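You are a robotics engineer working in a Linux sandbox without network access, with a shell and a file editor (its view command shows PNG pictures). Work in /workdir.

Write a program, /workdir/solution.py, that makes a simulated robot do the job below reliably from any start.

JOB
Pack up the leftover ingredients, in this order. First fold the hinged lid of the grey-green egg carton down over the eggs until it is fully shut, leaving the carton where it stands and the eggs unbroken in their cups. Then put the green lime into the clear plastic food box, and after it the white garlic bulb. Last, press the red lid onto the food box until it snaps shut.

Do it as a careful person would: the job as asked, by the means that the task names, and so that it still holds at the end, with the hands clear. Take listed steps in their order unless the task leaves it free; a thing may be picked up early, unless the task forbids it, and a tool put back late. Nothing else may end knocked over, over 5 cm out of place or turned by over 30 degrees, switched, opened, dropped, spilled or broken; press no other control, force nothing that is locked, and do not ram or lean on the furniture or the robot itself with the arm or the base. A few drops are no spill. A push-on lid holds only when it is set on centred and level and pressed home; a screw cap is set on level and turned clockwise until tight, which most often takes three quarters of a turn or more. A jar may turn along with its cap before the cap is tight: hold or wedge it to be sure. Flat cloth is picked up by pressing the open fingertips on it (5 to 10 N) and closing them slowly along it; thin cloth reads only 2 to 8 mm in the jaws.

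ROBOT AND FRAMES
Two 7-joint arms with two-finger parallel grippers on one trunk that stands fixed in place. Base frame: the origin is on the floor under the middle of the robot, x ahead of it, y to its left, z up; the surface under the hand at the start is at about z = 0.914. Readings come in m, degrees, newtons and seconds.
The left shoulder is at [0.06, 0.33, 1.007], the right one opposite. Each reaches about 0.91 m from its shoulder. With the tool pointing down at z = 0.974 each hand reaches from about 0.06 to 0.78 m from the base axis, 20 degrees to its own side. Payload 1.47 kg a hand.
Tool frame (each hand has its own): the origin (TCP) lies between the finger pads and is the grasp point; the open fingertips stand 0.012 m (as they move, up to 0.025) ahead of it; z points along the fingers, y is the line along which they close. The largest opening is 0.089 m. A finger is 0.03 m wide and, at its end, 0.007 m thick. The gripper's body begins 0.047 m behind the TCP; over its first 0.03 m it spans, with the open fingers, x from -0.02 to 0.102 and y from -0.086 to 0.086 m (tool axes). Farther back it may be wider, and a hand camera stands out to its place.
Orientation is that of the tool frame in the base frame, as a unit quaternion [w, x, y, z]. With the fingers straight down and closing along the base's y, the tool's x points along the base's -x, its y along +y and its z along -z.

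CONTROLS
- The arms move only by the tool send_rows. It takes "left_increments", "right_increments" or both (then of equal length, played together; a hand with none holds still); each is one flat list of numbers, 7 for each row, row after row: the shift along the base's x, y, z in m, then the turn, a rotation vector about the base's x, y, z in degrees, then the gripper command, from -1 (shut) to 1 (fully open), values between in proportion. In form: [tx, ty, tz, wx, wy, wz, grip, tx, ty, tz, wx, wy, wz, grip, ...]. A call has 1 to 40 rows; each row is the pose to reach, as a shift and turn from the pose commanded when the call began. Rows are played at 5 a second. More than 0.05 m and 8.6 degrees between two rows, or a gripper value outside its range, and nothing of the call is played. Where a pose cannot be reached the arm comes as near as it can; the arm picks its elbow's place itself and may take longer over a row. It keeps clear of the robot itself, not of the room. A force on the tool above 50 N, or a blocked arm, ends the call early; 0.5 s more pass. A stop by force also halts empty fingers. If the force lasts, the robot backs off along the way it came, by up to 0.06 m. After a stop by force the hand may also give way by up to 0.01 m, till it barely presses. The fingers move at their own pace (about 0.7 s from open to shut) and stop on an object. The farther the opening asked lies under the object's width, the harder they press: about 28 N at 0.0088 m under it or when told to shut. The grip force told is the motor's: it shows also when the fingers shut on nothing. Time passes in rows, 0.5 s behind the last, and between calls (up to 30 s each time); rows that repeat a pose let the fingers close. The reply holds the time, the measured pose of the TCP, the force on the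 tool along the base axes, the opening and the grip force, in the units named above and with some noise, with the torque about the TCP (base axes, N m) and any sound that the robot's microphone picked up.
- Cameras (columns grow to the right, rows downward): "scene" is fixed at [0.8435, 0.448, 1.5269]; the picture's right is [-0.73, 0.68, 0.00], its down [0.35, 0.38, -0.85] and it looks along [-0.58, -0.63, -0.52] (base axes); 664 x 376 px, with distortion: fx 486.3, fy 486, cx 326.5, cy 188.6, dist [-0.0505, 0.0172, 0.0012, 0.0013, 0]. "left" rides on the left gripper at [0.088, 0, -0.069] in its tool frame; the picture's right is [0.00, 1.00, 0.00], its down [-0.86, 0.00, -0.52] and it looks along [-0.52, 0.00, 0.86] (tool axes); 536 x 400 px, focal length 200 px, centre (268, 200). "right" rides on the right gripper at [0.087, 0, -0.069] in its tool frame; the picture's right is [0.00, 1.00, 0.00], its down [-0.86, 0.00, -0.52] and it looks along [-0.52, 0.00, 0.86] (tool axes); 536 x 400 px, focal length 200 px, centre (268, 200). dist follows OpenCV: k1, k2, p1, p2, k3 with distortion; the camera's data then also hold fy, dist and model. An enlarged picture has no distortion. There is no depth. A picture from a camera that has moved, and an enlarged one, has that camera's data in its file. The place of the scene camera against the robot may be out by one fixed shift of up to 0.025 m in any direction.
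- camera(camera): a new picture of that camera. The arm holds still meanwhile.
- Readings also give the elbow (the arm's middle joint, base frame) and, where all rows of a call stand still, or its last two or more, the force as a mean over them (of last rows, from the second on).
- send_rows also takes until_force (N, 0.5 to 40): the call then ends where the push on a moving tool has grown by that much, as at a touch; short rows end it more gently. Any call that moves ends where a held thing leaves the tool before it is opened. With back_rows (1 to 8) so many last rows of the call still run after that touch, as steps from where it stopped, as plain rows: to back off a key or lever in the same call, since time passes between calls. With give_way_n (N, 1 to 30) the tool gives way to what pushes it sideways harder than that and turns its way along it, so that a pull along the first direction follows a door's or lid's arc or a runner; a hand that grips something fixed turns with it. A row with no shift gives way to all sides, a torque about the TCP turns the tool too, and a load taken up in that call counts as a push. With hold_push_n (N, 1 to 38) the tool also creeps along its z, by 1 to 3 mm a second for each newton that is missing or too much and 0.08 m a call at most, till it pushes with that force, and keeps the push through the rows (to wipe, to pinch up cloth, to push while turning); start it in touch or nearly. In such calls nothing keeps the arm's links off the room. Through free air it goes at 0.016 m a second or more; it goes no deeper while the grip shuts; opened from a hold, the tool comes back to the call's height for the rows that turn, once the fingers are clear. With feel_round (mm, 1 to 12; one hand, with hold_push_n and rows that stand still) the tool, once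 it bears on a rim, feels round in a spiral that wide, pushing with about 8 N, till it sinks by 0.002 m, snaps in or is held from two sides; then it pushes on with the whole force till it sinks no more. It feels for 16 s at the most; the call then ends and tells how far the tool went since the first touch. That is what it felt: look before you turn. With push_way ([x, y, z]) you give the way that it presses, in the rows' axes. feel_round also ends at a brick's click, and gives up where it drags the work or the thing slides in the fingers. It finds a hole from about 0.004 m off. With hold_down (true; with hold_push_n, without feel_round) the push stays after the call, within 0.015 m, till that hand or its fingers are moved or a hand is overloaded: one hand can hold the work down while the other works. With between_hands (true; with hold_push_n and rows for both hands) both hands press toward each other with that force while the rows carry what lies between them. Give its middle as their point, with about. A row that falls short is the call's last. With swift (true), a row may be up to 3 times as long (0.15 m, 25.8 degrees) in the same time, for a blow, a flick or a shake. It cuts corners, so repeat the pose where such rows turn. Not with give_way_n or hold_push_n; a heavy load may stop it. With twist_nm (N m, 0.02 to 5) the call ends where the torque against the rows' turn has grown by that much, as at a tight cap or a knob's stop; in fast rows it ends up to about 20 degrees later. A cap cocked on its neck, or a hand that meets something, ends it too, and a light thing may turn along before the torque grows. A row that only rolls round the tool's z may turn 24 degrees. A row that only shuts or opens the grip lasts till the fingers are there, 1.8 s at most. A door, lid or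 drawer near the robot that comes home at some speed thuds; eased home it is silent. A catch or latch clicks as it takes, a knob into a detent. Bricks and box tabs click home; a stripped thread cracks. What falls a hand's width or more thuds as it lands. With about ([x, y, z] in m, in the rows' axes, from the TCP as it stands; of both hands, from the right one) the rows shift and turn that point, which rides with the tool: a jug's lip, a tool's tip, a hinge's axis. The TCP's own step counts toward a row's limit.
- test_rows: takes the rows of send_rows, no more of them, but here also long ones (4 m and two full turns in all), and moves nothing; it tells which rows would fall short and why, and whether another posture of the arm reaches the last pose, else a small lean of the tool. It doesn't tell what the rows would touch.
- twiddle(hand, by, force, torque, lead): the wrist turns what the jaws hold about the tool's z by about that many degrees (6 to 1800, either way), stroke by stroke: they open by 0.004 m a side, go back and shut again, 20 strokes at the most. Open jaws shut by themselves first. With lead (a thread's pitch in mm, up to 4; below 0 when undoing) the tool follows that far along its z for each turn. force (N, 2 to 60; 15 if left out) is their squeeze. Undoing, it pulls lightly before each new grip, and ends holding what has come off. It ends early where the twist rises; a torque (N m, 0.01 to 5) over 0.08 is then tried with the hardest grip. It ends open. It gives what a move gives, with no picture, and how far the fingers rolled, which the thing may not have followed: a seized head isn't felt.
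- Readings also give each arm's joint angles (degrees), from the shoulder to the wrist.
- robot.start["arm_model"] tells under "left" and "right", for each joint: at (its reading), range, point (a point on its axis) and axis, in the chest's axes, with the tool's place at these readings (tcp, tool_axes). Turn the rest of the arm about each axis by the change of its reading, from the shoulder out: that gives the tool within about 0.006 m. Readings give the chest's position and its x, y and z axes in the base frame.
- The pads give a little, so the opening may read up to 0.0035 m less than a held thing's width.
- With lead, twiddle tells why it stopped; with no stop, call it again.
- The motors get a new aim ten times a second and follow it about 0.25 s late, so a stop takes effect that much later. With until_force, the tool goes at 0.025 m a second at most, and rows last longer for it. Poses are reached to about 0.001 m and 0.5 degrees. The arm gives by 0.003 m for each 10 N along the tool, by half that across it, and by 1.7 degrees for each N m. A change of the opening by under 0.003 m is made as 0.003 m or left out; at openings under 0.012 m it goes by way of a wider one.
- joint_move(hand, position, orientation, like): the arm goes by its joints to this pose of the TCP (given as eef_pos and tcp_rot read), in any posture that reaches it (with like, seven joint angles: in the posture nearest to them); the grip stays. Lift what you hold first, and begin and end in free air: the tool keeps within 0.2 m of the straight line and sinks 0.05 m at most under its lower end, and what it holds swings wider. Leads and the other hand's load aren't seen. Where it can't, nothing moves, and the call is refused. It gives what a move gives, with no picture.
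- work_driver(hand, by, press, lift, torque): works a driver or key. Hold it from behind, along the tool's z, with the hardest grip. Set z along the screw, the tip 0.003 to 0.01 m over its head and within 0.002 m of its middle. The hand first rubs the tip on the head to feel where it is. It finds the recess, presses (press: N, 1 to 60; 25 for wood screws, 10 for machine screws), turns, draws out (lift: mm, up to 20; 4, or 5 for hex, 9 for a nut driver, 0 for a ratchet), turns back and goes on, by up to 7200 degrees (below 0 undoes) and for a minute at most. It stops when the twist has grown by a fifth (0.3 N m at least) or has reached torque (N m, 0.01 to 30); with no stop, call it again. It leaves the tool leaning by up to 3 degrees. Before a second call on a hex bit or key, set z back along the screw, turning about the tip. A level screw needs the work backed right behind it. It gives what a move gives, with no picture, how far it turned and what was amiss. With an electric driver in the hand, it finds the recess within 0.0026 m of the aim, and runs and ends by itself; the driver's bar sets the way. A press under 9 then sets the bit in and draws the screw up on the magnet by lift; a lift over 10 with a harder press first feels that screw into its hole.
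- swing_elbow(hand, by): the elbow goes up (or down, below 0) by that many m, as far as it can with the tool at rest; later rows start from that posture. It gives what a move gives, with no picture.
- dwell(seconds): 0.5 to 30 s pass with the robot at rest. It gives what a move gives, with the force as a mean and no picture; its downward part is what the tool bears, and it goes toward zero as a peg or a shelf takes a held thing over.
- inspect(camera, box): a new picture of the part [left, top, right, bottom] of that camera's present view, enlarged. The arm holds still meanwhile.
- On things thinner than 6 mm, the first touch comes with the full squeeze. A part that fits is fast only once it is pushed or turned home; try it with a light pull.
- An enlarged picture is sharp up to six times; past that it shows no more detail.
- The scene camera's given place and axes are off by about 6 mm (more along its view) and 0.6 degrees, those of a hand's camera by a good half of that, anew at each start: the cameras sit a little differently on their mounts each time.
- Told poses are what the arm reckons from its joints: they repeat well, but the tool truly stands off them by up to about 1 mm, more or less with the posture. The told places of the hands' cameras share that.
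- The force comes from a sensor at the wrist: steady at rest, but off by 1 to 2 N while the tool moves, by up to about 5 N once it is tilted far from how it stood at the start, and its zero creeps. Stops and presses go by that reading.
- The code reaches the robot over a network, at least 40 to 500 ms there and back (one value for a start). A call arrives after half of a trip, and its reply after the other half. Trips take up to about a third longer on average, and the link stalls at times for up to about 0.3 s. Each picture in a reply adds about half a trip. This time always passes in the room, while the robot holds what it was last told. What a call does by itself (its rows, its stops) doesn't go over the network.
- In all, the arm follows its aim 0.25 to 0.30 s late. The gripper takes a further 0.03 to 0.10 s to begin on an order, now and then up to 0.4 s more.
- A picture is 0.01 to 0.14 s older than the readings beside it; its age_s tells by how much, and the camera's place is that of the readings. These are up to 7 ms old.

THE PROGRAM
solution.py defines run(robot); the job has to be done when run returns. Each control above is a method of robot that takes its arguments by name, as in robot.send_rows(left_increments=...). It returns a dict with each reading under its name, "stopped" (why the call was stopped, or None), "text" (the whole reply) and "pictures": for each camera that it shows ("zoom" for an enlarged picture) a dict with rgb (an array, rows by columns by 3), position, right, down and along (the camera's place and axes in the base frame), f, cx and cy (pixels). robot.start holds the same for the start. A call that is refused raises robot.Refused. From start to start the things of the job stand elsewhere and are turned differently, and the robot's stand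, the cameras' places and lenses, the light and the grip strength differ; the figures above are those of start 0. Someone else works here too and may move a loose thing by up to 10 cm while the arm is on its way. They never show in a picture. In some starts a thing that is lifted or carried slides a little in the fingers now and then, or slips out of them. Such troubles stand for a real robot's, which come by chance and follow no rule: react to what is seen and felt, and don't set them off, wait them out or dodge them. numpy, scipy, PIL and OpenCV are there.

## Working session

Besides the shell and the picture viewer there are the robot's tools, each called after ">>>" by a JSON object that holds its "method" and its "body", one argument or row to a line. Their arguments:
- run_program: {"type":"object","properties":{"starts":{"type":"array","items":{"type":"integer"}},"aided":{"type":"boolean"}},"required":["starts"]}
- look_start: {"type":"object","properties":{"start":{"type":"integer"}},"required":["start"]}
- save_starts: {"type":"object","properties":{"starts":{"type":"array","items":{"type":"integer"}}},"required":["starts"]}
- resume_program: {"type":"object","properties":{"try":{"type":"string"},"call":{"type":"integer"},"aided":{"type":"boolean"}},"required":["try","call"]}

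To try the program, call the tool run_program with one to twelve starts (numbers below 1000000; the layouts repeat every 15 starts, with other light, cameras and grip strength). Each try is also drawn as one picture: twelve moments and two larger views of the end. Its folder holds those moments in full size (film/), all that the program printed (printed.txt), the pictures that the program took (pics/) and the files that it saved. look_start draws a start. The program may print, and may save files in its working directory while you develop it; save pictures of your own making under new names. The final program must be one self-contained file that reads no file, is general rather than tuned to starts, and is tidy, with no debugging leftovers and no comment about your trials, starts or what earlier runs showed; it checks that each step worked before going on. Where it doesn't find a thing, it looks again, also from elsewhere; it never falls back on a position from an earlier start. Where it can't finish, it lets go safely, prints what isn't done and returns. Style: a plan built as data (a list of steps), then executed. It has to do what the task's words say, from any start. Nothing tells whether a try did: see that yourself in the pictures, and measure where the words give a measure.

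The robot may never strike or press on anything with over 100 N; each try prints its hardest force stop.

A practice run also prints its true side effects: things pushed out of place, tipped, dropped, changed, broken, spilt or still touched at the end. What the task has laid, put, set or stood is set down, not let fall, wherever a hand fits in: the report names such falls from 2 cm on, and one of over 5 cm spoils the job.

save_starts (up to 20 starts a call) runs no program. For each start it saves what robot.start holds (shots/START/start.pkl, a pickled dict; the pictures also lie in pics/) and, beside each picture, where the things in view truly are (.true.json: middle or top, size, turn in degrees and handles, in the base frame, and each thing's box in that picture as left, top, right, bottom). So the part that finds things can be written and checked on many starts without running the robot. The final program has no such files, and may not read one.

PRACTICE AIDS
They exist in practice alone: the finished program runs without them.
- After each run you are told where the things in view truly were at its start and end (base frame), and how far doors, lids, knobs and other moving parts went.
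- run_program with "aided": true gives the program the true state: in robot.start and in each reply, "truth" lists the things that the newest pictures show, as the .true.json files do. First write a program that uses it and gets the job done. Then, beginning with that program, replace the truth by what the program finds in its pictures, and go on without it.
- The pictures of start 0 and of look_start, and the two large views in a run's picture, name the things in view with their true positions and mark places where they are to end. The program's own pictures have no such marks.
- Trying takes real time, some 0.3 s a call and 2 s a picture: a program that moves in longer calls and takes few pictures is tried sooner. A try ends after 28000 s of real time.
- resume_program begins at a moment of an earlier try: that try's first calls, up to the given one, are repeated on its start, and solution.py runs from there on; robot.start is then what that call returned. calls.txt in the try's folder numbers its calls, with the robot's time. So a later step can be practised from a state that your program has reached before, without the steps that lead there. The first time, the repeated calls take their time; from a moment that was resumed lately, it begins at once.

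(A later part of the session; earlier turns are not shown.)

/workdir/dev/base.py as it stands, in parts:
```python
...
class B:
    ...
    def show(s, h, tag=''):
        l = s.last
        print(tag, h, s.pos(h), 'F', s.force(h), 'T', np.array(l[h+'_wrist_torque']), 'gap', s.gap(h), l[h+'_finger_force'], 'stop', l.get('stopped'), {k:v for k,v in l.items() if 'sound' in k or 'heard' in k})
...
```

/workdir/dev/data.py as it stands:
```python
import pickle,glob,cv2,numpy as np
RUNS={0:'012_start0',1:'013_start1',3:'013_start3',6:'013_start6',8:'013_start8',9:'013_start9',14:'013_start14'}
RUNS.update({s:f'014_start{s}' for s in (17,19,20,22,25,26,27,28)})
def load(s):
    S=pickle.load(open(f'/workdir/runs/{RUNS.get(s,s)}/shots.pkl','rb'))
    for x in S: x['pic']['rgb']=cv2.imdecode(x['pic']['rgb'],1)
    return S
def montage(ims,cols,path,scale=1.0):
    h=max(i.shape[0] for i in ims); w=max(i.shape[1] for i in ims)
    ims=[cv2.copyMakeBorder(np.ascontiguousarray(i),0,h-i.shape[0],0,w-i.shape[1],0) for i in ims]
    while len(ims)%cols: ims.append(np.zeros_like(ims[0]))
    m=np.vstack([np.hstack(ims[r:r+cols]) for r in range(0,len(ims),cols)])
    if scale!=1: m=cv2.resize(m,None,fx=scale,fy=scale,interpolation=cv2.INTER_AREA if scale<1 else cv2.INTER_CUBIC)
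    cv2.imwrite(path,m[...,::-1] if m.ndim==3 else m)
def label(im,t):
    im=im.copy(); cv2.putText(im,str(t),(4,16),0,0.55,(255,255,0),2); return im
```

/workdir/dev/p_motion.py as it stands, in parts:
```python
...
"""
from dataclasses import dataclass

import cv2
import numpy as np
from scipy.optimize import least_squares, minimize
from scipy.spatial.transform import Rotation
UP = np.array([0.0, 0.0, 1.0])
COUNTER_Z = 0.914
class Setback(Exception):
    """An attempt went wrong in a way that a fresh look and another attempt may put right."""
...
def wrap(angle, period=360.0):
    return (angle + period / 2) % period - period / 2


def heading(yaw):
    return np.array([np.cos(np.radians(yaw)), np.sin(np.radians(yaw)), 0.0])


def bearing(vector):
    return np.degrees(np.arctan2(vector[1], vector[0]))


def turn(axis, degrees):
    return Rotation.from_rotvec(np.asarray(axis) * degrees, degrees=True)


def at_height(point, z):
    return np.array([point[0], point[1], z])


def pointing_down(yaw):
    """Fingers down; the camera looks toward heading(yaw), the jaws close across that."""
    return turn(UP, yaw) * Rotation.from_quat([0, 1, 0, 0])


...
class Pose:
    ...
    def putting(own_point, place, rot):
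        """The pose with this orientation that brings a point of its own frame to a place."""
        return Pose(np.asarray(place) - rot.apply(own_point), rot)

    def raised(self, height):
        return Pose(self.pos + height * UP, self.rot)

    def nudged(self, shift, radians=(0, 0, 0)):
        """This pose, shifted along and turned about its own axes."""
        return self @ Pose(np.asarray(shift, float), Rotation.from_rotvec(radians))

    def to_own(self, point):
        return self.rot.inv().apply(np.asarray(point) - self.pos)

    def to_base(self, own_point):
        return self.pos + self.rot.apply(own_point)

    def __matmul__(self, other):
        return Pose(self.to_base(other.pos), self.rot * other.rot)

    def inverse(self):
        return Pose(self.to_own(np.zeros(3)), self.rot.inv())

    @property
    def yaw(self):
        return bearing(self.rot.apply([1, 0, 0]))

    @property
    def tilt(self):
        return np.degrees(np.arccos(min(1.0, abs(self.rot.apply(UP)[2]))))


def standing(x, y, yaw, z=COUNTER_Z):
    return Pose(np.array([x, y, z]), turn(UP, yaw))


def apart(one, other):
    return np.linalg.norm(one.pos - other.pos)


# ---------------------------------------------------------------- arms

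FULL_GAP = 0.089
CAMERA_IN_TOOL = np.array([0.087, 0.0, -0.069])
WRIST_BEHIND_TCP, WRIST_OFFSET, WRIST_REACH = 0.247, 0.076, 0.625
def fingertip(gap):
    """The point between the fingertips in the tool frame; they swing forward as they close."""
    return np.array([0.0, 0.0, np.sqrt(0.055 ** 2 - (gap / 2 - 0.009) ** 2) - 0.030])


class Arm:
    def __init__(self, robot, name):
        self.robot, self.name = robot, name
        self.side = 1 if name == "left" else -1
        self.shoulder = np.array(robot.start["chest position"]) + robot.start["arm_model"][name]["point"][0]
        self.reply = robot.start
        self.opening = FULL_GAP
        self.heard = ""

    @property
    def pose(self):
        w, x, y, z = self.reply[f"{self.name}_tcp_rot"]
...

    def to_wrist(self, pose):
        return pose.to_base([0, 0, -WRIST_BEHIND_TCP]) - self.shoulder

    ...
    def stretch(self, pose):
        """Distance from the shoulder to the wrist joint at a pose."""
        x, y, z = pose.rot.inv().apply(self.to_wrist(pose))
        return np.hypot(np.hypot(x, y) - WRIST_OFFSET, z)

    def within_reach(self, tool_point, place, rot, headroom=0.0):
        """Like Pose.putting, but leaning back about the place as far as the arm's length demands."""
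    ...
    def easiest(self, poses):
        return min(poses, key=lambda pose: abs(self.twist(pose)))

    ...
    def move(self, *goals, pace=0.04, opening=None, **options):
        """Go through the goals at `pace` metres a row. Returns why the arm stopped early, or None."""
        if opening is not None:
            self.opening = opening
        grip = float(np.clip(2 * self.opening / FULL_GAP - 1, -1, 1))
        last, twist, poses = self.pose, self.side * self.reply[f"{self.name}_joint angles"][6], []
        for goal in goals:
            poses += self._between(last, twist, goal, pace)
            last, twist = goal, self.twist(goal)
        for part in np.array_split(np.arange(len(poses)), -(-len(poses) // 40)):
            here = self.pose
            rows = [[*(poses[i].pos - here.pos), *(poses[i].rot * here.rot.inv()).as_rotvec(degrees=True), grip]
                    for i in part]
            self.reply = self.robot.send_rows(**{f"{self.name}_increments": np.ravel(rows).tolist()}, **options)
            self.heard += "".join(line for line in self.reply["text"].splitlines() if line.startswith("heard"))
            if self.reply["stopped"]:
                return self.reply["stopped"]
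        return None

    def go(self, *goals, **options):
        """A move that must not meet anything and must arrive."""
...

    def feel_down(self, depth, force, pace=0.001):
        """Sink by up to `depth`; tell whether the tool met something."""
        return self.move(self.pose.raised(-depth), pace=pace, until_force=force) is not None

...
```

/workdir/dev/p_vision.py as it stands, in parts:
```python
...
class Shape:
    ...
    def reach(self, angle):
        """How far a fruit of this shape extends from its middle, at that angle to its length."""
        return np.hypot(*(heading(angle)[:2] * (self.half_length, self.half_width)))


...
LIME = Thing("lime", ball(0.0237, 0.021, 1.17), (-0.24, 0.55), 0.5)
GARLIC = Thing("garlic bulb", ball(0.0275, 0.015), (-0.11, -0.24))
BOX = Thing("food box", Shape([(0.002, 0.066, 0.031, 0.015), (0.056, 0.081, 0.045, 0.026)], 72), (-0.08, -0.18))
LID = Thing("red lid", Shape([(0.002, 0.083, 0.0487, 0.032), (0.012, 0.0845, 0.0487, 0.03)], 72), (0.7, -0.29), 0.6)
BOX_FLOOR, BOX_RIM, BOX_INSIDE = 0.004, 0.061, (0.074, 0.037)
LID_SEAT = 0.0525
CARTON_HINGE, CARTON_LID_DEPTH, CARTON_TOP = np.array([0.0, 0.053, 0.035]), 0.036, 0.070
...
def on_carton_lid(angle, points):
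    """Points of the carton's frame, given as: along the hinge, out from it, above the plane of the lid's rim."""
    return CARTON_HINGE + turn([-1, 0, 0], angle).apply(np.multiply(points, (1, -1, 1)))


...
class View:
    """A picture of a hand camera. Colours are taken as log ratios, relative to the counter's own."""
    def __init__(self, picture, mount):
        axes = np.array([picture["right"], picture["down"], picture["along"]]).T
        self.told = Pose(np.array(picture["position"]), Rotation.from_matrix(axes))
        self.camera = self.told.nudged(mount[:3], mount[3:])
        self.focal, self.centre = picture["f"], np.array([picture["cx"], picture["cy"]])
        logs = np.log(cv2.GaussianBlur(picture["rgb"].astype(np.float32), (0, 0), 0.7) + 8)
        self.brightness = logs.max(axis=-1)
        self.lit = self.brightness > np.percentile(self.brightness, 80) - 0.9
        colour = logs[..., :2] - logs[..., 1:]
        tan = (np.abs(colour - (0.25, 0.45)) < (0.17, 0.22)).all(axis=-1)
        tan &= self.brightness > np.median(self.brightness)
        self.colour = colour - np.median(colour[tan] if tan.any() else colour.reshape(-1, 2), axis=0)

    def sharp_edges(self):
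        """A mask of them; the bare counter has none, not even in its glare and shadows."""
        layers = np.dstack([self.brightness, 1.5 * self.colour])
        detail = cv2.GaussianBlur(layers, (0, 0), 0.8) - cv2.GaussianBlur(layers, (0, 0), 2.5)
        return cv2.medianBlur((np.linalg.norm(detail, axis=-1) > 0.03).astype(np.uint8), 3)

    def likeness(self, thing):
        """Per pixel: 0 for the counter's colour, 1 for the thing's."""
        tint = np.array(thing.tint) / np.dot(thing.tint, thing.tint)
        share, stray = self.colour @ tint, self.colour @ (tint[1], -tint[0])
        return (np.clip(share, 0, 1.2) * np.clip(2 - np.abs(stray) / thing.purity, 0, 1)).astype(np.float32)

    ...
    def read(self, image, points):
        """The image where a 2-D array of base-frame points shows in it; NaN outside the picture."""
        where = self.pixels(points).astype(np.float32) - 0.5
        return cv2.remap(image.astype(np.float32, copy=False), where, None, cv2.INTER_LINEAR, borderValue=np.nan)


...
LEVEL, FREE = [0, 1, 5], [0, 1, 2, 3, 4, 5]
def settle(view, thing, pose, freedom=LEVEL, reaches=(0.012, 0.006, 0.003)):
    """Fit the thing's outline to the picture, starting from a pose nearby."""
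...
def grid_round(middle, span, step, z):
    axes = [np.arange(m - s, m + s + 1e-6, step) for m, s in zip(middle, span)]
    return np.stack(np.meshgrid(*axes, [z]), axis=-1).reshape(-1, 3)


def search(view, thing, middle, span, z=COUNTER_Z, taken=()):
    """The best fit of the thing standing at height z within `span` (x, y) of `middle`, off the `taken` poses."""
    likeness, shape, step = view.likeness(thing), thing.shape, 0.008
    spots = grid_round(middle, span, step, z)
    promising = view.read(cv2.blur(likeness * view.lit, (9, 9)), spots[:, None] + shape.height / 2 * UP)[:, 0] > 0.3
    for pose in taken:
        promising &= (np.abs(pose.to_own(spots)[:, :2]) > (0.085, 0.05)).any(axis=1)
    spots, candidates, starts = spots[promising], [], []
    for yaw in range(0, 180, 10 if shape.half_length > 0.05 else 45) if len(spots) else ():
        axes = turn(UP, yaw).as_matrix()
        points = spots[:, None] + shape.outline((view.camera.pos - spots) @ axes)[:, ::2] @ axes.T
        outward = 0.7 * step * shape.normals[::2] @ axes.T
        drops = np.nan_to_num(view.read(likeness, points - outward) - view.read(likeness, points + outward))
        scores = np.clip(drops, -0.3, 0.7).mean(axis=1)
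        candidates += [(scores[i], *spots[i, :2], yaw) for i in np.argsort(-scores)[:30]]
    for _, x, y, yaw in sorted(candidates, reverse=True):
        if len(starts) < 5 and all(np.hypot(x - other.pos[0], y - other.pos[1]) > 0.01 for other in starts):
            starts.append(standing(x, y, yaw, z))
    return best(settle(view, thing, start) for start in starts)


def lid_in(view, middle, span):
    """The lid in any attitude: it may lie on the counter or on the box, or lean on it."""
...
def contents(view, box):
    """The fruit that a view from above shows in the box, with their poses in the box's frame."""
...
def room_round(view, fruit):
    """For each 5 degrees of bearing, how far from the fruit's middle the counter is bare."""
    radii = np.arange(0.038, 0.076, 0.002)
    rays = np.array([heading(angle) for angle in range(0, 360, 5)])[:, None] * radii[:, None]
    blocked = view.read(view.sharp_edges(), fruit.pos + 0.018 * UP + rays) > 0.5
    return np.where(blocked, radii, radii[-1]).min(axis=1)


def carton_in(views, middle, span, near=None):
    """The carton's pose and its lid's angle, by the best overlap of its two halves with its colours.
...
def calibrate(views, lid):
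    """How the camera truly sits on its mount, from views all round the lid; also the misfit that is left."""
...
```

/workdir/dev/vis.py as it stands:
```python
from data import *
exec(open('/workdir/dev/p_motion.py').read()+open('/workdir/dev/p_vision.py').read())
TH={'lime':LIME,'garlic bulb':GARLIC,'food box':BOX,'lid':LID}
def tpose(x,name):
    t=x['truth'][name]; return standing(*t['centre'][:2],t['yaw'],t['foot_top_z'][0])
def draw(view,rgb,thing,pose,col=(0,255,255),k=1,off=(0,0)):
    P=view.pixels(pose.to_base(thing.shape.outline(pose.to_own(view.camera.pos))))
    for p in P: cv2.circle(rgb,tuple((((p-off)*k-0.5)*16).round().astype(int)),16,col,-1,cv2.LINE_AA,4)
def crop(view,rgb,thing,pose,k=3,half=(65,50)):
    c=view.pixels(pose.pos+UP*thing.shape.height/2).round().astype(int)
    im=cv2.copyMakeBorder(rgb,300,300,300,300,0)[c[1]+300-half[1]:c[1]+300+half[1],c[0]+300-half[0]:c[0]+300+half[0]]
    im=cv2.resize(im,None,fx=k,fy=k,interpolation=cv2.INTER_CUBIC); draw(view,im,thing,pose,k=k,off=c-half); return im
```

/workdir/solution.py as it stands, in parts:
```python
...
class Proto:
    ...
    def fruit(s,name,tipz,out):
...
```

```bash
cd /workdir/dev && python3 - <<'EOF'
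s=open('p_vision.py').read()
a=s.index("        self.brightness = logs.max"); b=s.index("    def sharp_edges")
s=s[:a]+'''        brightness, colour = logs.max(axis=-1), logs[..., :2] - logs[..., 1:]
        counter = brightness >= np.median(brightness)
        tan = counter & (np.abs(colour - (0.25, 0.45)) < (0.17, 0.22)).all(axis=-1)
        counter = tan if tan.any() else counter
        self.brightness = brightness - np.median(brightness[counter])
        self.colour = colour - np.median(colour[counter], axis=0)
        self.lit = self.brightness > -0.9

'''+s[b:]
s=s.replace('''    for pose in taken:
        promising &= (np.abs(pose.to_own(spots)[:, :2]) > (0.085, 0.05)).any(axis=1)
''','''    sight = view.camera.pos - spots
    for pose, rise in product(taken, (0.0, 0.05)):
        in_front = spots + sight * rise / sight[:, 2:]
        promising &= (np.abs(pose.to_own(in_front)[:, :2]) > (0.085, 0.05)).any(axis=1)
''')
s=s.replace('''off the `taken` poses."""''','''clear of boxes at `taken`."""''')
s=s.replace('''    def likeness(self, thing):''','''    def bare_counter(self):
        return (self.sharp_edges() == 0) & (self.brightness > -0.55) & (np.linalg.norm(self.colour, axis=-1) < 0.28)

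    def likeness(self, thing):''')
open('p_vision.py','w').write(s)

s=open('p_motion.py').read()
a=s.index("# ---------------------------------------------------------------- arms")
head,arms=s[:a].rstrip()+"\n",s[a:]
head=head.replace("from dataclasses import dataclass\n","from dataclasses import dataclass\nfrom functools import partial\nfrom itertools import product\nfrom typing import Callable\n")
open('p_geom.py','w').write(head)
arms=arms.replace('''        self.heard = ""

''','''        self.heard = ""
        self.mount = np.zeros(6)

''')
arms=arms.replace('''    def to_wrist(self, pose):''','''    @property
    def holding(self):
        return self.opening == 0 and self.gap > 0.005

    def _take(self, reply):
        self.reply = {**self.reply, **reply}
        self.heard += "".join(line for line in reply["text"].splitlines() if line.startswith("heard"))

    def to_wrist(self, pose):''')
arms=arms.replace('''            self.reply = self.robot.send_rows(**{f"{self.name}_increments": np.ravel(rows).tolist()}, **options)
            self.heard += "".join(line for line in self.reply["text"].splitlines() if line.startswith("heard"))
''','''            self._take(self.robot.send_rows(**{f"{self.name}_increments": np.ravel(rows).tolist()}, **options))
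''')
a=arms.index("    def feel_down")
arms=arms[:a]+'''    def feel(self, goal, force, pace=0.001):
        """Creep toward the goal; tell whether the tool met something on the way."""
        return self.move(goal, pace=pace, until_force=force) is not None

    def push(self, force):
        self.move(*[self.pose] * 14, hold_push_n=force)

    def set_jaws(self, opening):
        self.move(self.pose, opening=opening)

    def travel(self, goal, clear_z, pace=0.04, opening=None):
        """Rise to `clear_z` at least, cross over, and come down on the goal from above."""
        if self.pose.pos[2] < clear_z - 0.002:
            self.go(self.pose.raised(clear_z - self.pose.pos[2]), pace=pace / 2)
        ways = [goal.raised(clear_z - goal.pos[2])] if goal.pos[2] < clear_z - 0.002 else []
        self.go(*ways, goal, pace=pace, opening=opening)

    def outward(self, target):
        """The yaw at which the last joint is in the middle of its range over the target."""
        return bearing(np.asarray(target) - self.shoulder) + 180

    def look(self):
        self._take(self.robot.camera(camera=self.name))
        return View(self.reply["pictures"][self.name], self.mount)

    def look_at(self, target, height, yaws, clear_z=CRUISE_Z):
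        """Take a picture from that height over the target, at the easiest of the yaws."""
        clear_of_fingers = CAMERA_IN_TOOL + height * np.array([-0.3, 0.0, 1.0])
        self.travel(self.easiest(self.within_reach(clear_of_fingers, target, pointing_down(yaw)) for yaw in yaws), clear_z)
        return self.look()
'''
arms=arms.replace("FULL_GAP = 0.089\n","CRUISE_Z = 1.05\nFULL_GAP = 0.089\n")
open('p_arm.py','w').write("\n\n"+arms)
s=open('vis.py').read().replace("open('/workdir/dev/p_motion.py').read()+open('/workdir/dev/p_vision.py').read()","''.join(open(f'/workdir/dev/p_{n}.py').read() for n in ('geom','vision','arm','job'))"); open('vis.py','w').write(s)
EOF
mv p_motion.py old_motion.py
cat > p_job.py <<'EOF'


# ---------------------------------------------------------------- the job

CARTON_SURVEY = [(0.45, 0.20), (0.45, 0.00), (0.45, 0.40)]
OVER_CARTON_Z = 1.13
LEFT_REST = Pose(np.array([0.3, 0.42, 1.2]), pointing_down(200))

SURVEY = [((0.50, -0.12), 90), ((0.50, -0.36), 90), ((0.50, -0.20), -90), ((0.45, 0.08), 110), ((0.45, -0.55), 90)]
WORKTOP = (0.5, -0.2), (0.33, 0.5)

FRUIT_WAIST = 0.021
FRUIT_IN_TOOL = fingertip(0.05) - [0, 0, 0.010]
OVER_RIM = BOX_RIM + 0.018

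LID_GRIPS = [Pose(np.array([along, side * 0.0423, 0.0381]), pointing_down(yaw))
             for along in (0, 0.02, -0.02, 0.035, -0.035) for side in (1, -1) for yaw in (0, 180)]
LID_TOP = 0.0125
HOOK_TILT = 20


def both_ways(pose):
    return [pose, pose.nudged([0, 0, 0], [0, 0, np.pi])]


def hooking(box, grip, tilt, inward, lift):
    """The hand's pose with the lid's skirt, on the held side, that far in from the box's rim and above it."""
    side = np.sign(grip.pos[1])
    lid = Pose.putting([0, side * 0.0457, 0], [0, side * (0.045 - inward), BOX_RIM + lift], turn([-side, 0, 0], tilt))
    return box @ lid @ grip


def sits_on_box(lid):
    return abs(lid.pos[2] - COUNTER_Z - LID_SEAT) < 0.0045 and lid.tilt < 4


class Job:
    def __init__(self, robot):
        self.left, self.right = Arm(robot, "left"), Arm(robot, "right")
        self.carton = None
        self.places = {}
        self.lid_rest = None
        self.put_back = []
        self.blocked_yaws = []

    # ---- finding things

    def recognise(self, view, thing, middle, span):
        if thing is LID:
            return lid_in(view, middle, span)
        taken = [self.carton] + ([self.places[BOX]] if thing is not BOX and BOX in self.places else [])
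        return search(view, thing, middle, span, taken=taken)

    def guesses(self, thing):
        """Where the thing may be: where it was last, then where wide views from several places show it."""
        if thing in self.places:
            yield self.places.pop(thing)
        for spot, twist in SURVEY:
            target = at_height(spot, COUNTER_Z)
            view = self.right.look_at(target, 0.42, [self.right.outward(target) + twist])
            for other in (BOX, LID, LIME, GARLIC):
                if other not in self.places and (fit := self.recognise(view, other, *WORKTOP)).share > 0.45:
                    self.places[other] = fit.pose
            if thing in self.places:
                yield self.places.pop(thing)

    def locate(self, thing):
        """Find the thing and measure it from straight above. Returns its pose and that view."""
        for guess in self.guesses(thing):
            for _ in range(3):
                view = self.right.look_at(guess.pos + thing.shape.height * UP, 0.19, [guess.yaw + 90, guess.yaw - 90])
                fit = self.recognise(view, thing, guess.pos, (0.15, 0.15))
                centred = fit.share > 0.52 and apart(fit.pose, guess) < 0.03
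                if centred:
                    self.places[thing] = fit.pose
                    return fit.pose, view
                if fit.share < 0.4:
                    break
                guess = fit.pose
        raise Setback(f"the {thing.name} is not in sight")

    def still_there(self, view, thing, share):
        """Whether a view from close by bears out where the thing was measured."""
        fit = settle(view, thing, self.places[thing])
        return fit.share > share and apart(fit.pose, self.places[thing]) < 0.007

    def look_into_box(self):
        box, view = self.locate(BOX)
        return contents(view, box)

    # ---- the carton

    def find_carton(self):
        arm = self.left
        for spot in ([self.carton.pos] if self.carton else []) + CARTON_SURVEY:
            target = at_height(spot, COUNTER_Z + 0.05)
            wide = arm.look_at(target, 0.32, [arm.outward(target) - 110], OVER_CARTON_Z)
            if found := carton_in([wide], target, (0.25, 0.25)):
                target = found[0].pos + 0.05 * UP
                close = arm.look_at(target, 0.26, [arm.outward(target) - 20], OVER_CARTON_Z)
                if found := carton_in([wide, close], target, (0.1, 0.1)):
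                    self.carton = found[0]
                    return found
        raise Setback("the egg carton is not in sight")

    def shut_carton(self):
        """Sweep the lid over from behind with the shut fingertips, along its arc, and pat it home."""
        arm = self.left
        carton, angle = self.find_carton()
        stands_open = angle > 20
        rot = arm.easiest(Pose(carton.pos, pointing_down(carton.yaw + yaw)) for yaw in (90, -90)).rot

        def tip_at(lid_angle, above, lift=0.0):
            point = on_carton_lid(lid_angle, (0, 0.085 if stands_open else 0.053, CARTON_LID_DEPTH + above))
            return arm.within_reach(fingertip(0), carton.to_base(point) + lift * UP, rot)

        arm.heard = ""
        if stands_open:
            arm.travel(tip_at(angle + 12, 0.02, lift=0.065), arm.pose.pos[2], opening=0)
            found = carton_in([arm.look()], carton.pos, (0.1, 0.1), near=(carton, angle))
            if not found or apart(found[0], carton) > 0.018:
                raise Setback("the egg carton has been moved")
            arm.go(tip_at(angle + 12, 0.02), pace=0.01, until_force=4)
            arm.move(*[tip_at(a, 0.014) for a in np.arange(angle + 3, 9, -3)], until_force=8)
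        arm.go(tip_at(8, 0.004), opening=0)
        touched = arm.feel(arm.pose.raised(-0.025), 4)
        if touched and "click" not in arm.heard:
            arm.push(12)
        top = arm.pose.to_base(fingertip(0))[2] - COUNTER_Z
        view = arm.look_at(carton.pos + 0.05 * UP, 0.26, [arm.outward(carton.pos) - 20], OVER_CARTON_Z)
        found = carton_in([view], carton.pos, (0.1, 0.1), near=(carton, 0))
        if not (touched and abs(top - CARTON_TOP) < 0.004 and found and found[1] < 20):
            raise Setback("the carton's lid is not fully down")
        arm.travel(LEFT_REST, OVER_CARTON_Z, opening=FULL_GAP)

    # ---- the fruit

    def calibrate_camera(self):
        """The lid's crisp outline, seen from three sides, shows how the right hand's camera is mounted."""
        arm = self.right
        lid, _ = self.locate(LID)
        views = [arm.look_at(lid.pos + LID_TOP * UP, height, [arm.outward(lid.pos) + twist], 1.02)
                 for height, twist in ((0.26, 90), (0.17, 0), (0.20, -90))]
        mount, misfit = calibrate(views, standing(*lid.pos[:2], lid.yaw))
        if misfit > 0.0008:
            raise Setback("the views of the lid do not agree")
        arm.mount = mount

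    def pack(self, fruit):
        inside = self.look_into_box()
        if fruit not in inside:
            end = self.free_end(inside)
            self.pick_fruit(fruit)
            self.put_fruit(end)
            if fruit not in self.look_into_box():
                raise Setback(f"the {fruit.name} does not show in the box")

    def free_end(self, inside):
        """The way from the box's middle to the end that takes the next fruit; a lime in the way is nudged aside."""
        arm, box = self.right, self.places[BOX]
        if LIME not in inside:
            return min((heading(box.yaw), -heading(box.yaw)), key=lambda way: way @ (box.pos - arm.shoulder))
        lime = inside[LIME]
        side, half = np.copysign(1, lime.pos[0]), LIME.shape.reach(lime.yaw)
        if abs(lime.pos[0]) < half:
            def tip_at(along):
                place = box.to_base([side * along, lime.pos[1], BOX_FLOOR + 0.018])
                return arm.easiest(arm.within_reach(fingertip(0), place, pointing_down(box.yaw + yaw), 0.07)
                                   for yaw in (90, -90))

            behind = tip_at(abs(lime.pos[0]) - half - 0.018)
            arm.travel(behind.raised(0.06), CRUISE_Z, opening=0)
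            arm.go(behind, pace=0.005, until_force=3)
            arm.feel(tip_at(BOX_INSIDE[0] - 2 * half - 0.016), 3, pace=0.002)
            arm.go(behind, behind.raised(0.06), pace=0.01)
            raise Setback("the lime lay in the garlic's way")
        return -side * heading(box.yaw)

    def pick_fruit(self, fruit):
        arm = self.right
        place, view = self.locate(fruit)
        room = room_round(view, place)

        def option(yaw):
            opening = 2 * fruit.shape.reach(yaw + 90 - place.yaw) + 0.018
            pose = arm.within_reach(FRUIT_IN_TOOL, place.pos + FRUIT_WAIST * UP, pointing_down(yaw), OVER_RIM)
            beside = [(yaw + side + spread) // 5 % 72 for side in (90, 270) for spread in range(-20, 21, 5)]
            margin = room[beside].min() - opening / 2 - 0.012
            cost = (1500 * max(0, 0.004 - margin) + 300 * max(0, 0.022 - margin) + 1000 * opening
                    + (arm.twist(pose) / 90) ** 6 + 8 * sum(abs(wrap(yaw - old, 180)) < 15 for old in self.blocked_yaws))
            return cost, yaw, opening, pose

        _, yaw, opening, grasp = min(option(yaw) for yaw in range(0, 360, 5))
        arm.travel(grasp.raised(0.06), CRUISE_Z, opening=opening)
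        if not self.still_there(arm.look(), fruit, 0.35):
            raise Setback(f"the {fruit.name} has been moved")
        if arm.feel(grasp, 3, pace=0.006) and apart(arm.pose, grasp) > 0.005:
            self.blocked_yaws.append(yaw)
            raise Setback(f"a finger met something beside the {fruit.name}")
        arm.set_jaws(0)
        self.put_back, self.blocked_yaws = [arm.pose], []
        if not 0.038 < arm.gap < 0.066:
            raise Setback(f"the {fruit.name} is not in the jaws")
        arm.go(grasp.raised(OVER_RIM), pace=0.012)

    def put_fruit(self, end):
        """Set the fruit down at that end of the box, the hand leaning inward to keep clear of the rim."""
        arm = self.right
        box = self.places[BOX]
        spot = box.pos + (0.058 - arm.gap / 2) * end + (BOX_FLOOR + FRUIT_WAIST) * UP
        lean = turn(np.cross(end, UP), 10)
        goal = arm.easiest(arm.within_reach(FRUIT_IN_TOOL, spot, lean * pointing_down(box.yaw + yaw), OVER_RIM)
                           for yaw in (90, -90))
        hover = goal.raised(OVER_RIM - BOX_FLOOR)
        arm.go(hover, pace=0.025)
        if not self.still_there(arm.look(), BOX, 0.25):
            raise Setback("the food box has been moved")
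        if not arm.feel(goal.raised(0.008), 3, pace=0.005):
            arm.feel(goal.raised(-0.008), 2)
        if not arm.holding or arm.pose.pos[2] > goal.pos[2] + 0.014:
            raise Setback("the fruit did not get to the bottom of the box")
        arm.set_jaws(arm.gap + 0.008)
        arm.go(hover, pace=0.008)

    # ---- the lid

    def close_box(self):
        arm = self.right
        arm.heard = ""
        lid, view = self.locate(LID)
        if not sits_on_box(lid):
            box, grip = self.pinch_lid(lid, view)
            self.hook_lid(box, grip)
            lid, _ = self.locate(LID)
            if not sits_on_box(lid):
                raise Setback("the lid does not sit level on the box")
        self.press_lid(lid)
        if not sits_on_box(self.locate(LID)[0]):
            raise Setback("the lid has come up again")

    def choose_grip(self, lid, view):
        """Where on its rim to pinch the lid, and which way round to take the box, for an easy pick and hook."""
        arm, bare = self.right, view.bare_counter()

        def cost(box, grip):
            pinch, hook = lid @ grip, [hooking(box, grip, tilt, 0.004, 0.01) for tilt in (0, HOOK_TILT)]
            beside = grid_round((grip.pos[0], 1.7 * grip.pos[1]), (0.02, 0.012), 0.004, 0)
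            crowded = 1 - np.nan_to_num(view.read(bare, lid.to_base(beside)[None])).mean()
            strain = sum((arm.twist(pose) / 100) ** 8 + max(0, arm.stretch(pose) - 0.6) ** 2 * 2e4 for pose in (pinch, *hook))
            toward_back = -np.sign(grip.pos[1]) * box.rot.apply([0, 1, 0])[0]
            return strain + 30 * crowded + 300 * abs(grip.pos[0]) + 2 * toward_back - 1000 * pinch.pos[2]

        return min(product(both_ways(self.places[BOX]), LID_GRIPS), key=lambda choice: cost(*choice))

    def grip_shown(self, view, grip):
        """The grip as the view shows it; the given one unless the lid has slid in the jaws."""
        expected = self.right.pose @ grip.inverse()
        fit = settle(view, LID, expected, FREE, (0.02, 0.012, 0.008, 0.004, 0.002))
        if fit.share < 0.45 or not self.right.holding:
            raise Setback("the lid is not in the jaws")
        slid = apart(fit.pose, expected) > 0.0032 or (fit.pose.rot * expected.rot.inv()).magnitude() > np.radians(5)
        return fit.pose.inverse() @ self.right.pose if slid else grip

    def pinch_lid(self, lid, view):
        """The lid is wider than the jaws open, so it is taken by the raised rim of a long side."""
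        arm = self.right
        if lid.tilt < 1 and lid.pos[2] < COUNTER_Z + 0.001:
            self.lid_rest = lid
            self.look_into_box()
        box, grip = self.choose_grip(lid, view)
        pinch = lid @ grip
        arm.travel(pinch.nudged([0, 0, -0.025]), CRUISE_Z, opening=0.03)
        if not self.still_there(arm.look(), LID, 0.4):
            raise Setback("the lid has been moved")
        if not arm.feel(pinch.nudged([0, 0, -0.006]), 3, pace=0.004):
            arm.feel(pinch.nudged([0, 0, 0.003]), 2)
        arm.set_jaws(0)
        self.put_back = [rest @ grip for rest in both_ways(self.lid_rest or lid)]
        if not 0.009 < arm.gap < 0.015:
            raise Setback("the lid's rim is not in the jaws")
        lowest = lid.to_base(LID.shape.points[0])[:, 2].min()
        arm.go(arm.pose.raised(COUNTER_Z + OVER_RIM + 0.008 - lowest), pace=0.01)
        if self.grip_shown(arm.look(), grip) is not grip:
            raise Setback("the lid has slid in the jaws")
        return box, grip

    def hook_lid(self, box, grip):
        """The lid fits too closely to be set straight down: hook its skirt against the rim and swing it level."""
        arm = self.right
        arm.go(hooking(box, grip, HOOK_TILT, 0.02, 0.026), pace=0.025)
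        view = arm.look()
        at = partial(hooking, box, self.grip_shown(view, grip))
        if not self.still_there(view, BOX, 0.15):
            raise Setback("the food box has been moved")
        arm.go(at(HOOK_TILT, -0.007, 0.012), pace=0.008)
        arm.go(at(HOOK_TILT, -0.007, -0.005), pace=0.002, until_force=3)
        arm.feel(at(HOOK_TILT, 0.003, -0.005), 4)
        inward = 0.003 - apart(arm.pose, at(HOOK_TILT, 0.003, -0.005)) if arm.reply["stopped"] else 0.003
        arm.move(*[at(HOOK_TILT * (1 - s), inward + 0.001 * s, -0.005 + 0.001 * s) for s in np.linspace(0, 1, 13)[1:]])
        touched = arm.holding and arm.feel(arm.pose.raised(-0.01), 3)
        if not touched or arm.pose.pos[2] > at(0, 0, -0.005).pos[2]:
            raise Setback("the lid did not slip over the rim")
        arm.set_jaws(0.024)
        arm.go(arm.pose.raised(0.03), pace=0.008)
        self.places[LID] = box.raised(LID_SEAT)

    def press_lid(self, lid):
        """Press on the middle with the shut fingertips, harder and harder, until the snap is heard."""
        arm = self.right
        middle = at_height(lid.pos, COUNTER_Z + LID_SEAT + LID_TOP)
        goal = arm.easiest(arm.within_reach(fingertip(0), middle, pointing_down(lid.yaw + yaw), 0.02) for yaw in (90, -90))
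        arm.go(goal.raised(0.02), opening=0)
        if not self.still_there(arm.look(), LID, 0.35):
            raise Setback("the food box has been moved")
        if not arm.feel(goal.raised(-0.007), 3):
            raise Setback("the fingers did not meet the lid")
        for force in (12, 20, 28, 38, 38):
            if "snap" not in arm.heard:
                arm.push(force)
        arm.go(goal.raised(0.02), pace=0.005)
        if "snap" not in arm.heard:
            raise Setback("the lid did not snap")

    # ---- getting clear

    def let_go(self):
        """Set anything still held down where it came from, and lift both hands off the work."""
        arm = self.right
        if arm.holding and self.put_back:
            rest = arm.easiest(self.put_back)
            if np.linalg.norm((arm.pose.pos - rest.pos)[:2]) > 0.01:
                arm.travel(rest.raised(OVER_RIM), rest.pos[2] + OVER_RIM + 0.008, pace=0.025)
            if arm.pose.pos[2] < rest.pos[2] + 0.015 or not arm.feel(rest.raised(0.015), 3, pace=0.005):
                arm.feel(rest.raised(-0.005), 2)
            arm.set_jaws(arm.gap + 0.014)
        for arm, clear_z in ((self.right, CRUISE_Z), (self.left, OVER_CARTON_Z)):
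            if arm.pose.pos[2] < clear_z:
                arm.move(arm.pose.raised(clear_z - arm.pose.pos[2]), pace=0.01)


@dataclass
class Step:
    """`act` does the step from a fresh look and raises Setback unless it has seen or felt it succeed."""
    goal: str
    act: Callable
    attempts: int = 8


PLAN = [
    Step("fold the egg carton shut", Job.shut_carton),
    Step("calibrate the right hand's camera", Job.calibrate_camera),
    Step("put the lime into the food box", partial(Job.pack, fruit=LIME)),
    Step("put the garlic bulb into the food box", partial(Job.pack, fruit=GARLIC)),
    Step("press the red lid onto the food box", Job.close_box, attempts=12),
]


def attempt(robot, job, goal, act):
    try:
        act(job)
        return True
    except (Setback, robot.Refused) as trouble:
        print(f"{goal}: {trouble}")
        return False


def run(robot):
    job = Job(robot)
    for index, step in enumerate(PLAN):
        for _ in range(step.attempts):
            if attempt(robot, job, step.goal, step.act):
                break
            attempt(robot, job, "let go", Job.let_go)
        else:
            print("Not done:", "; ".join(left.goal for left in PLAN[index:]))
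            return
    print("All done.")
EOF
cat > p_debug.py <<'EOF'


# ---- dev tracing
import builtins as _b, time as _t
_LOG=open('log.txt','w'); _S={'n':0,'clock':0,'T':{}}
np.set_printoptions(precision=4,suppress=True,linewidth=200)
def _log(*a): _LOG.write('%3d %5.0f '%(_S['n'],_S['clock'])+' '.join(map(str,a))+'\n'); _LOG.flush()
def print(*a): _b.print(*a); _log('PRINT',*a)
def _fmt(v):
    if isinstance(v,Pose): return '(%.4f %.4f %.4f y%.1f t%.1f)'%(*v.pos,v.yaw,v.tilt)
    if isinstance(v,Fit): return '%.2f %s'%(v.share,_fmt(v.pose))
    if isinstance(v,Thing): return v.name
    if isinstance(v,dict): return '{'+', '.join(_fmt(k)+':'+_fmt(x) for k,x in v.items())+'}'
    if isinstance(v,(tuple,list)): return '['+' '.join(_fmt(x) for x in v)+']'
    if isinstance(v,View): return ''
    if isinstance(v,float): return '%.4f'%v
    return str(v)
def _wrap(o,name,show=lambda a:''):
    f=o[name] if isinstance(o,dict) else getattr(o,name)
    def g(*a,**k):
        r=f(*a,**k); _log(name,show(a),'->',_fmt(r)); return r
    if isinstance(o,dict): o[name]=g
    else: setattr(o,name,g)
_wrap(Job,'recognise',lambda a:a[2].name)
_wrap(Job,'still_there',lambda a:a[2].name+' '+_fmt(settle(a[1],a[2],a[0].places[a[2]]))+' was '+_fmt(a[0].places[a[2]]))
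_wrap(Job,'choose_grip')
_wrap(Job,'grip_shown',lambda a:(lambda e,f:'%.2f d %s rot %s'%(f.share,e.to_own(f.pose.pos)*1e3,(e.rot.inv()*f.pose.rot).as_rotvec(degrees=True).round(1)))(a[0].right.pose@a[2].inverse(),settle(a[1],LID,a[0].right.pose@a[2].inverse(),FREE,(0.02,0.012,0.008,0.004,0.002))))
_wrap(Arm,'feel',lambda a:'left %.4f at %s'%(apart(a[0].pose,a[1]),_fmt(a[0].pose)))
_wrap(Arm,'push',lambda a:'%d z %.4f F %s %s'%(a[1],a[0].pose.pos[2],a[0].reply[a[0].name+'_wrist_force'],a[0].heard))
_wrap(Arm,'set_jaws',lambda a:'%.3f gap %.4f at %s'%(a[1],a[0].gap,_fmt(a[0].pose)))
for _n in ('carton_in','calibrate','contents'): _wrap(globals(),_n)
_take0=Arm._take
def _take(self,r):
    _take0(self,r); _S['n']+=1; _S['clock']=r.get('clock',_S['clock']); h=self.name; j=self.reply[h+'_joint angles']
    ex=[l[:170] for l in r['text'].split('\n') if not l.startswith(('left','right','chest','clock','picture')) and 'changed by as much' not in l and 'camera' not in l]
    if ex or abs(j[2])>75 or abs(j[6])>145 or self.reply[h+'_elbow'][2]<1.1: _log('    !',h,self.reply[h+'_eef_pos'],j,self.reply[h+'_elbow'][2],ex)
    for t in r.get('truth',[]):
        if t['name'] in ('lime','garlic bulb','food box','lid','egg box'):
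            key=(t['centre'],t['yaw'],t['tilt'])
            if _S['T'].get(t['name'])!=key and 'right' not in r.get('pictures',{'right':0}).keys()^{'right'} and r.get('pictures'): _S['T'][t['name']]=key; _log('      truth',t['name'],*key)
Arm._take=_take
EOF
cat > build.sh <<'EOF'
#!/bin/bash
cd /workdir/dev; cat p_geom.py p_vision.py p_arm.py p_job.py > ../solution.py
[ "$1" = dbg ] && cat p_debug.py >> ../solution.py
python3 -c "import ast;ast.parse(open('/workdir/solution.py').read())" && wc -l ../solution.py
EOF
chmod +x build.sh; ./build.sh dbg; python3 t13.py | tail -4; python3 -m pyflakes ../solution.py 2>&1 | head
```

```text
976 ../solution.py
27 1.00 0.2s [ 2.1 -1.5 -2.  -7.2 -0.2 -0.1] 0.14 | 0.98 e [-1.3  1.2 -0.6] z -0.6 tilt 0.5/0 | 0.98 e [-1.8  1.   0.4] z -1.6 tilt 0.5/0
       | 0.95 {} | 0.95 {'l': ([28.3, -6.7])} | 0.96 {'l': ([46.5, -1.3]), 'g': ([-34.,   2.])} carton [-1.2 -0.7] -90 75
28 1.00 0.2s [-0.6 -2.9 -3.7 -4.1  9.3  1.9] 0.13
       | 0.92 {} | 0.92 {'l': ([-37.4,   0.7])} | 0.92 {'l': ([-44.7,   0.2]), 'g': ([28., -8.])} carton [-0.5  1. ] -90 75
python3.13: No module named pyflakes
```

>>> {"method": "run_program", "body": {
  "starts": [8,19,22,28],
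  "aided": true
}}

```text
start 8: the program ran to its end; ended at 181 s after 95 calls; force stops 0; side effects: none; picture: runs/015_start8/film.png
truly, at the start (base frame, m): egg box lid middle [0.543, 0.23, 1.007], turned to 75.0 degrees (shut 0.0, open 150.0); lime middle [0.665, -0.019, 0.937], turned 66.0 degrees; food box middle [0.523, 0.036, 0.944], turned 82.0 degrees; garlic bulb middle [0.51, -0.151, 0.94], turned -15.0 degrees; lid middle [0.37, 0.0, 0.922], turned -90.0 degrees; egg middle [0.455, 0.23, 0.947], turned 180.0 degrees; egg middle [0.455, 0.281, 0.947], turned 180.0 degrees; egg middle [0.505, 0.23, 0.947], turned 180.0 degrees; egg box middle [0.48, 0.23, 0.931], turned -90.0 degrees; egg middle [0.505, 0.281, 0.947], turned 180.0 degrees
truly, at the end (base frame, m): egg box lid middle [0.48, 0.23, 0.973], turned to -0.0 degrees (shut 0.0, open 150.0); food box middle [0.528, 0.031, 0.944], turned 81.0 degrees; lid middle [0.528, 0.031, 0.973], turned -99.0 degrees; egg box middle [0.48, 0.23, 0.931], turned -90.0 degrees; burner cap middle [0.87, -0.148, 0.929], turned -90.0 degrees
truly, parts that move: egg box lid turns from 0 (shut) to 150 (open) degrees: 75 at the start, -0 to 75 on the way, -0 at the end
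All done.

start 19: the program ran to its end; ended at 176 s after 94 calls; force stops 0; side effects: none; picture: runs/015_start19/film.png
truly, at the start (base frame, m): egg box lid middle [0.493, 0.18, 1.007], turned to 75.0 degrees (shut 0.0, open 150.0); lime middle [0.559, -0.238, 0.937], turned 152.0 degrees; food box middle [0.532, 0.002, 0.944], turned 178.0 degrees; garlic bulb middle [0.505, -0.377, 0.94], turned 62.0 degrees; lid middle [0.357, -0.1, 0.922], turned -90.0 degrees; egg middle [0.405, 0.18, 0.947], turned 180.0 degrees; egg middle [0.405, 0.231, 0.947], turned 180.0 degrees; egg middle [0.455, 0.18, 0.947], turned 180.0 degrees; egg box middle [0.43, 0.18, 0.931], turned -90.0 degrees; egg middle [0.455, 0.231, 0.947], turned 180.0 degrees
truly, at the end (base frame, m): egg box lid middle [0.43, 0.18, 0.973], turned to -0.0 degrees (shut 0.0, open 150.0); food box middle [0.527, 0.006, 0.944], turned 178.0 degrees; lid middle [0.527, 0.006, 0.973], turned 178.0 degrees; egg box middle [0.43, 0.18, 0.931], turned -90.0 degrees; burner cap middle [0.82, -0.198, 0.929], turned -90.0 degrees; big wooden board middle [0.907, 0.099, 0.96], turned -90.0 degrees
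truly, parts that move: egg box lid turns from 0 (shut) to 150 (open) degrees: 75 at the start, -0 to 75 on the way, -0 at the end
All done.

start 22: the program ran to its end; ended at 227 s after 113 calls; force stops 0; side effects: none; picture: runs/015_start22/film.png
truly, at the start (base frame, m): egg box lid middle [0.543, 0.23, 1.007], turned to 75.0 degrees (shut 0.0, open 150.0); lime middle [0.404, -0.388, 0.937], turned -118.0 degrees; food box middle [0.62, -0.135, 0.944], turned 29.0 degrees; garlic bulb middle [0.551, -0.341, 0.94], turned -153.0 degrees; lid middle [0.37, -0.196, 0.922], turned -90.0 degrees; egg middle [0.455, 0.23, 0.947], turned 180.0 degrees; egg middle [0.505, 0.23, 0.947], turned 180.0 degrees; egg middle [0.455, 0.28, 0.947], turned 180.0 degrees; egg box middle [0.48, 0.23, 0.931], turned -90.0 degrees; egg middle [0.505, 0.28, 0.947], turned 180.0 degrees
truly, at the end (base frame, m): egg box lid middle [0.48, 0.23, 0.973], turned to -0.0 degrees (shut 0.0, open 150.0); food box middle [0.616, -0.13, 0.944], turned 28.0 degrees; lid middle [0.616, -0.13, 0.973], turned -152.0 degrees; burner cap middle [0.87, -0.148, 0.929], turned -90.0 degrees; egg box middle [0.48, 0.23, 0.931], turned -90.0 degrees; oval serving platter middle [0.932, 0.164, 0.996], turned -97.0 degrees; wok side grate middle [1.007, -0.147, 0.927], turned -90.0 degrees
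truly, parts that move: egg box lid turns from 0 (shut) to 150 (open) degrees: 75 at the start, -0 to 75 on the way, -0 at the end
put the garlic bulb into the food box: the fruit did not get to the bottom of the box
All done.

start 28: the program ran to its end; ended at 296 s after 144 calls; force stops 0; side effects: none; picture: runs/015_start28/film.png
truly, at the start (base frame, m): egg box lid middle [0.543, 0.13, 1.007], turned to 75.0 degrees (shut 0.0, open 150.0); lime middle [0.608, -0.281, 0.937], turned 97.0 degrees; food box middle [0.527, -0.141, 0.944], turned -114.0 degrees; garlic bulb middle [0.63, -0.455, 0.94], turned 118.0 degrees; egg middle [0.455, 0.13, 0.947], turned 180.0 degrees; egg middle [0.505, 0.13, 0.947], turned 180.0 degrees; egg middle [0.455, 0.181, 0.947], turned 180.0 degrees; egg box middle [0.48, 0.13, 0.931], turned -90.0 degrees; egg middle [0.505, 0.181, 0.947], turned 180.0 degrees; lid middle [0.37, -0.293, 0.922], turned -90.0 degrees
truly, at the end (base frame, m): egg box lid middle [0.48, 0.13, 0.973], turned to -0.0 degrees (shut 0.0, open 150.0); food box middle [0.52, -0.142, 0.944], turned -114.0 degrees; lid middle [0.52, -0.142, 0.973], turned -114.0 degrees; egg box middle [0.48, 0.13, 0.931], turned -90.0 degrees; burner cap middle [0.87, -0.248, 0.929], turned -90.0 degrees
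truly, parts that move: egg box lid turns from 0 (shut) to 150 (open) degrees: 75 at the start, -0 to 75 on the way, -0 at the end
press the red lid onto the food box: the lid has slid in the jaws
press the red lid onto the food box: the right hand did not get through: stopped in row 4 (right hand): the held thing left the tool; the commanded pose is now the measured one
press the red lid onto the food box: the lid has slid in the jaws
All done.
```

```bash
cd /workdir; ls runs | tail -20; wc -l dev/p_*.py; cat dev/build.sh
```

```text
011_start0
012_start0
013_start1
013_start14
013_start3
013_start6
013_start8
013_start9
014_start17
014_start19
014_start20
014_start22
014_start25
014_start26
014_start27
014_start28
015_start19
015_start22
015_start28
015_start8
  134 dev/p_arm.py
   41 dev/p_debug.py
  102 dev/p_geom.py
  377 dev/p_job.py
  322 dev/p_vision.py
  976 total
#!/bin/bash
cd /workdir/dev; cat p_geom.py p_vision.py p_arm.py p_job.py > ../solution.py
[ "$1" = dbg ] && cat p_debug.py >> ../solution.py
python3 -c "import ast;ast.parse(open('/workdir/solution.py').read())" && wc -l ../solution.py
```

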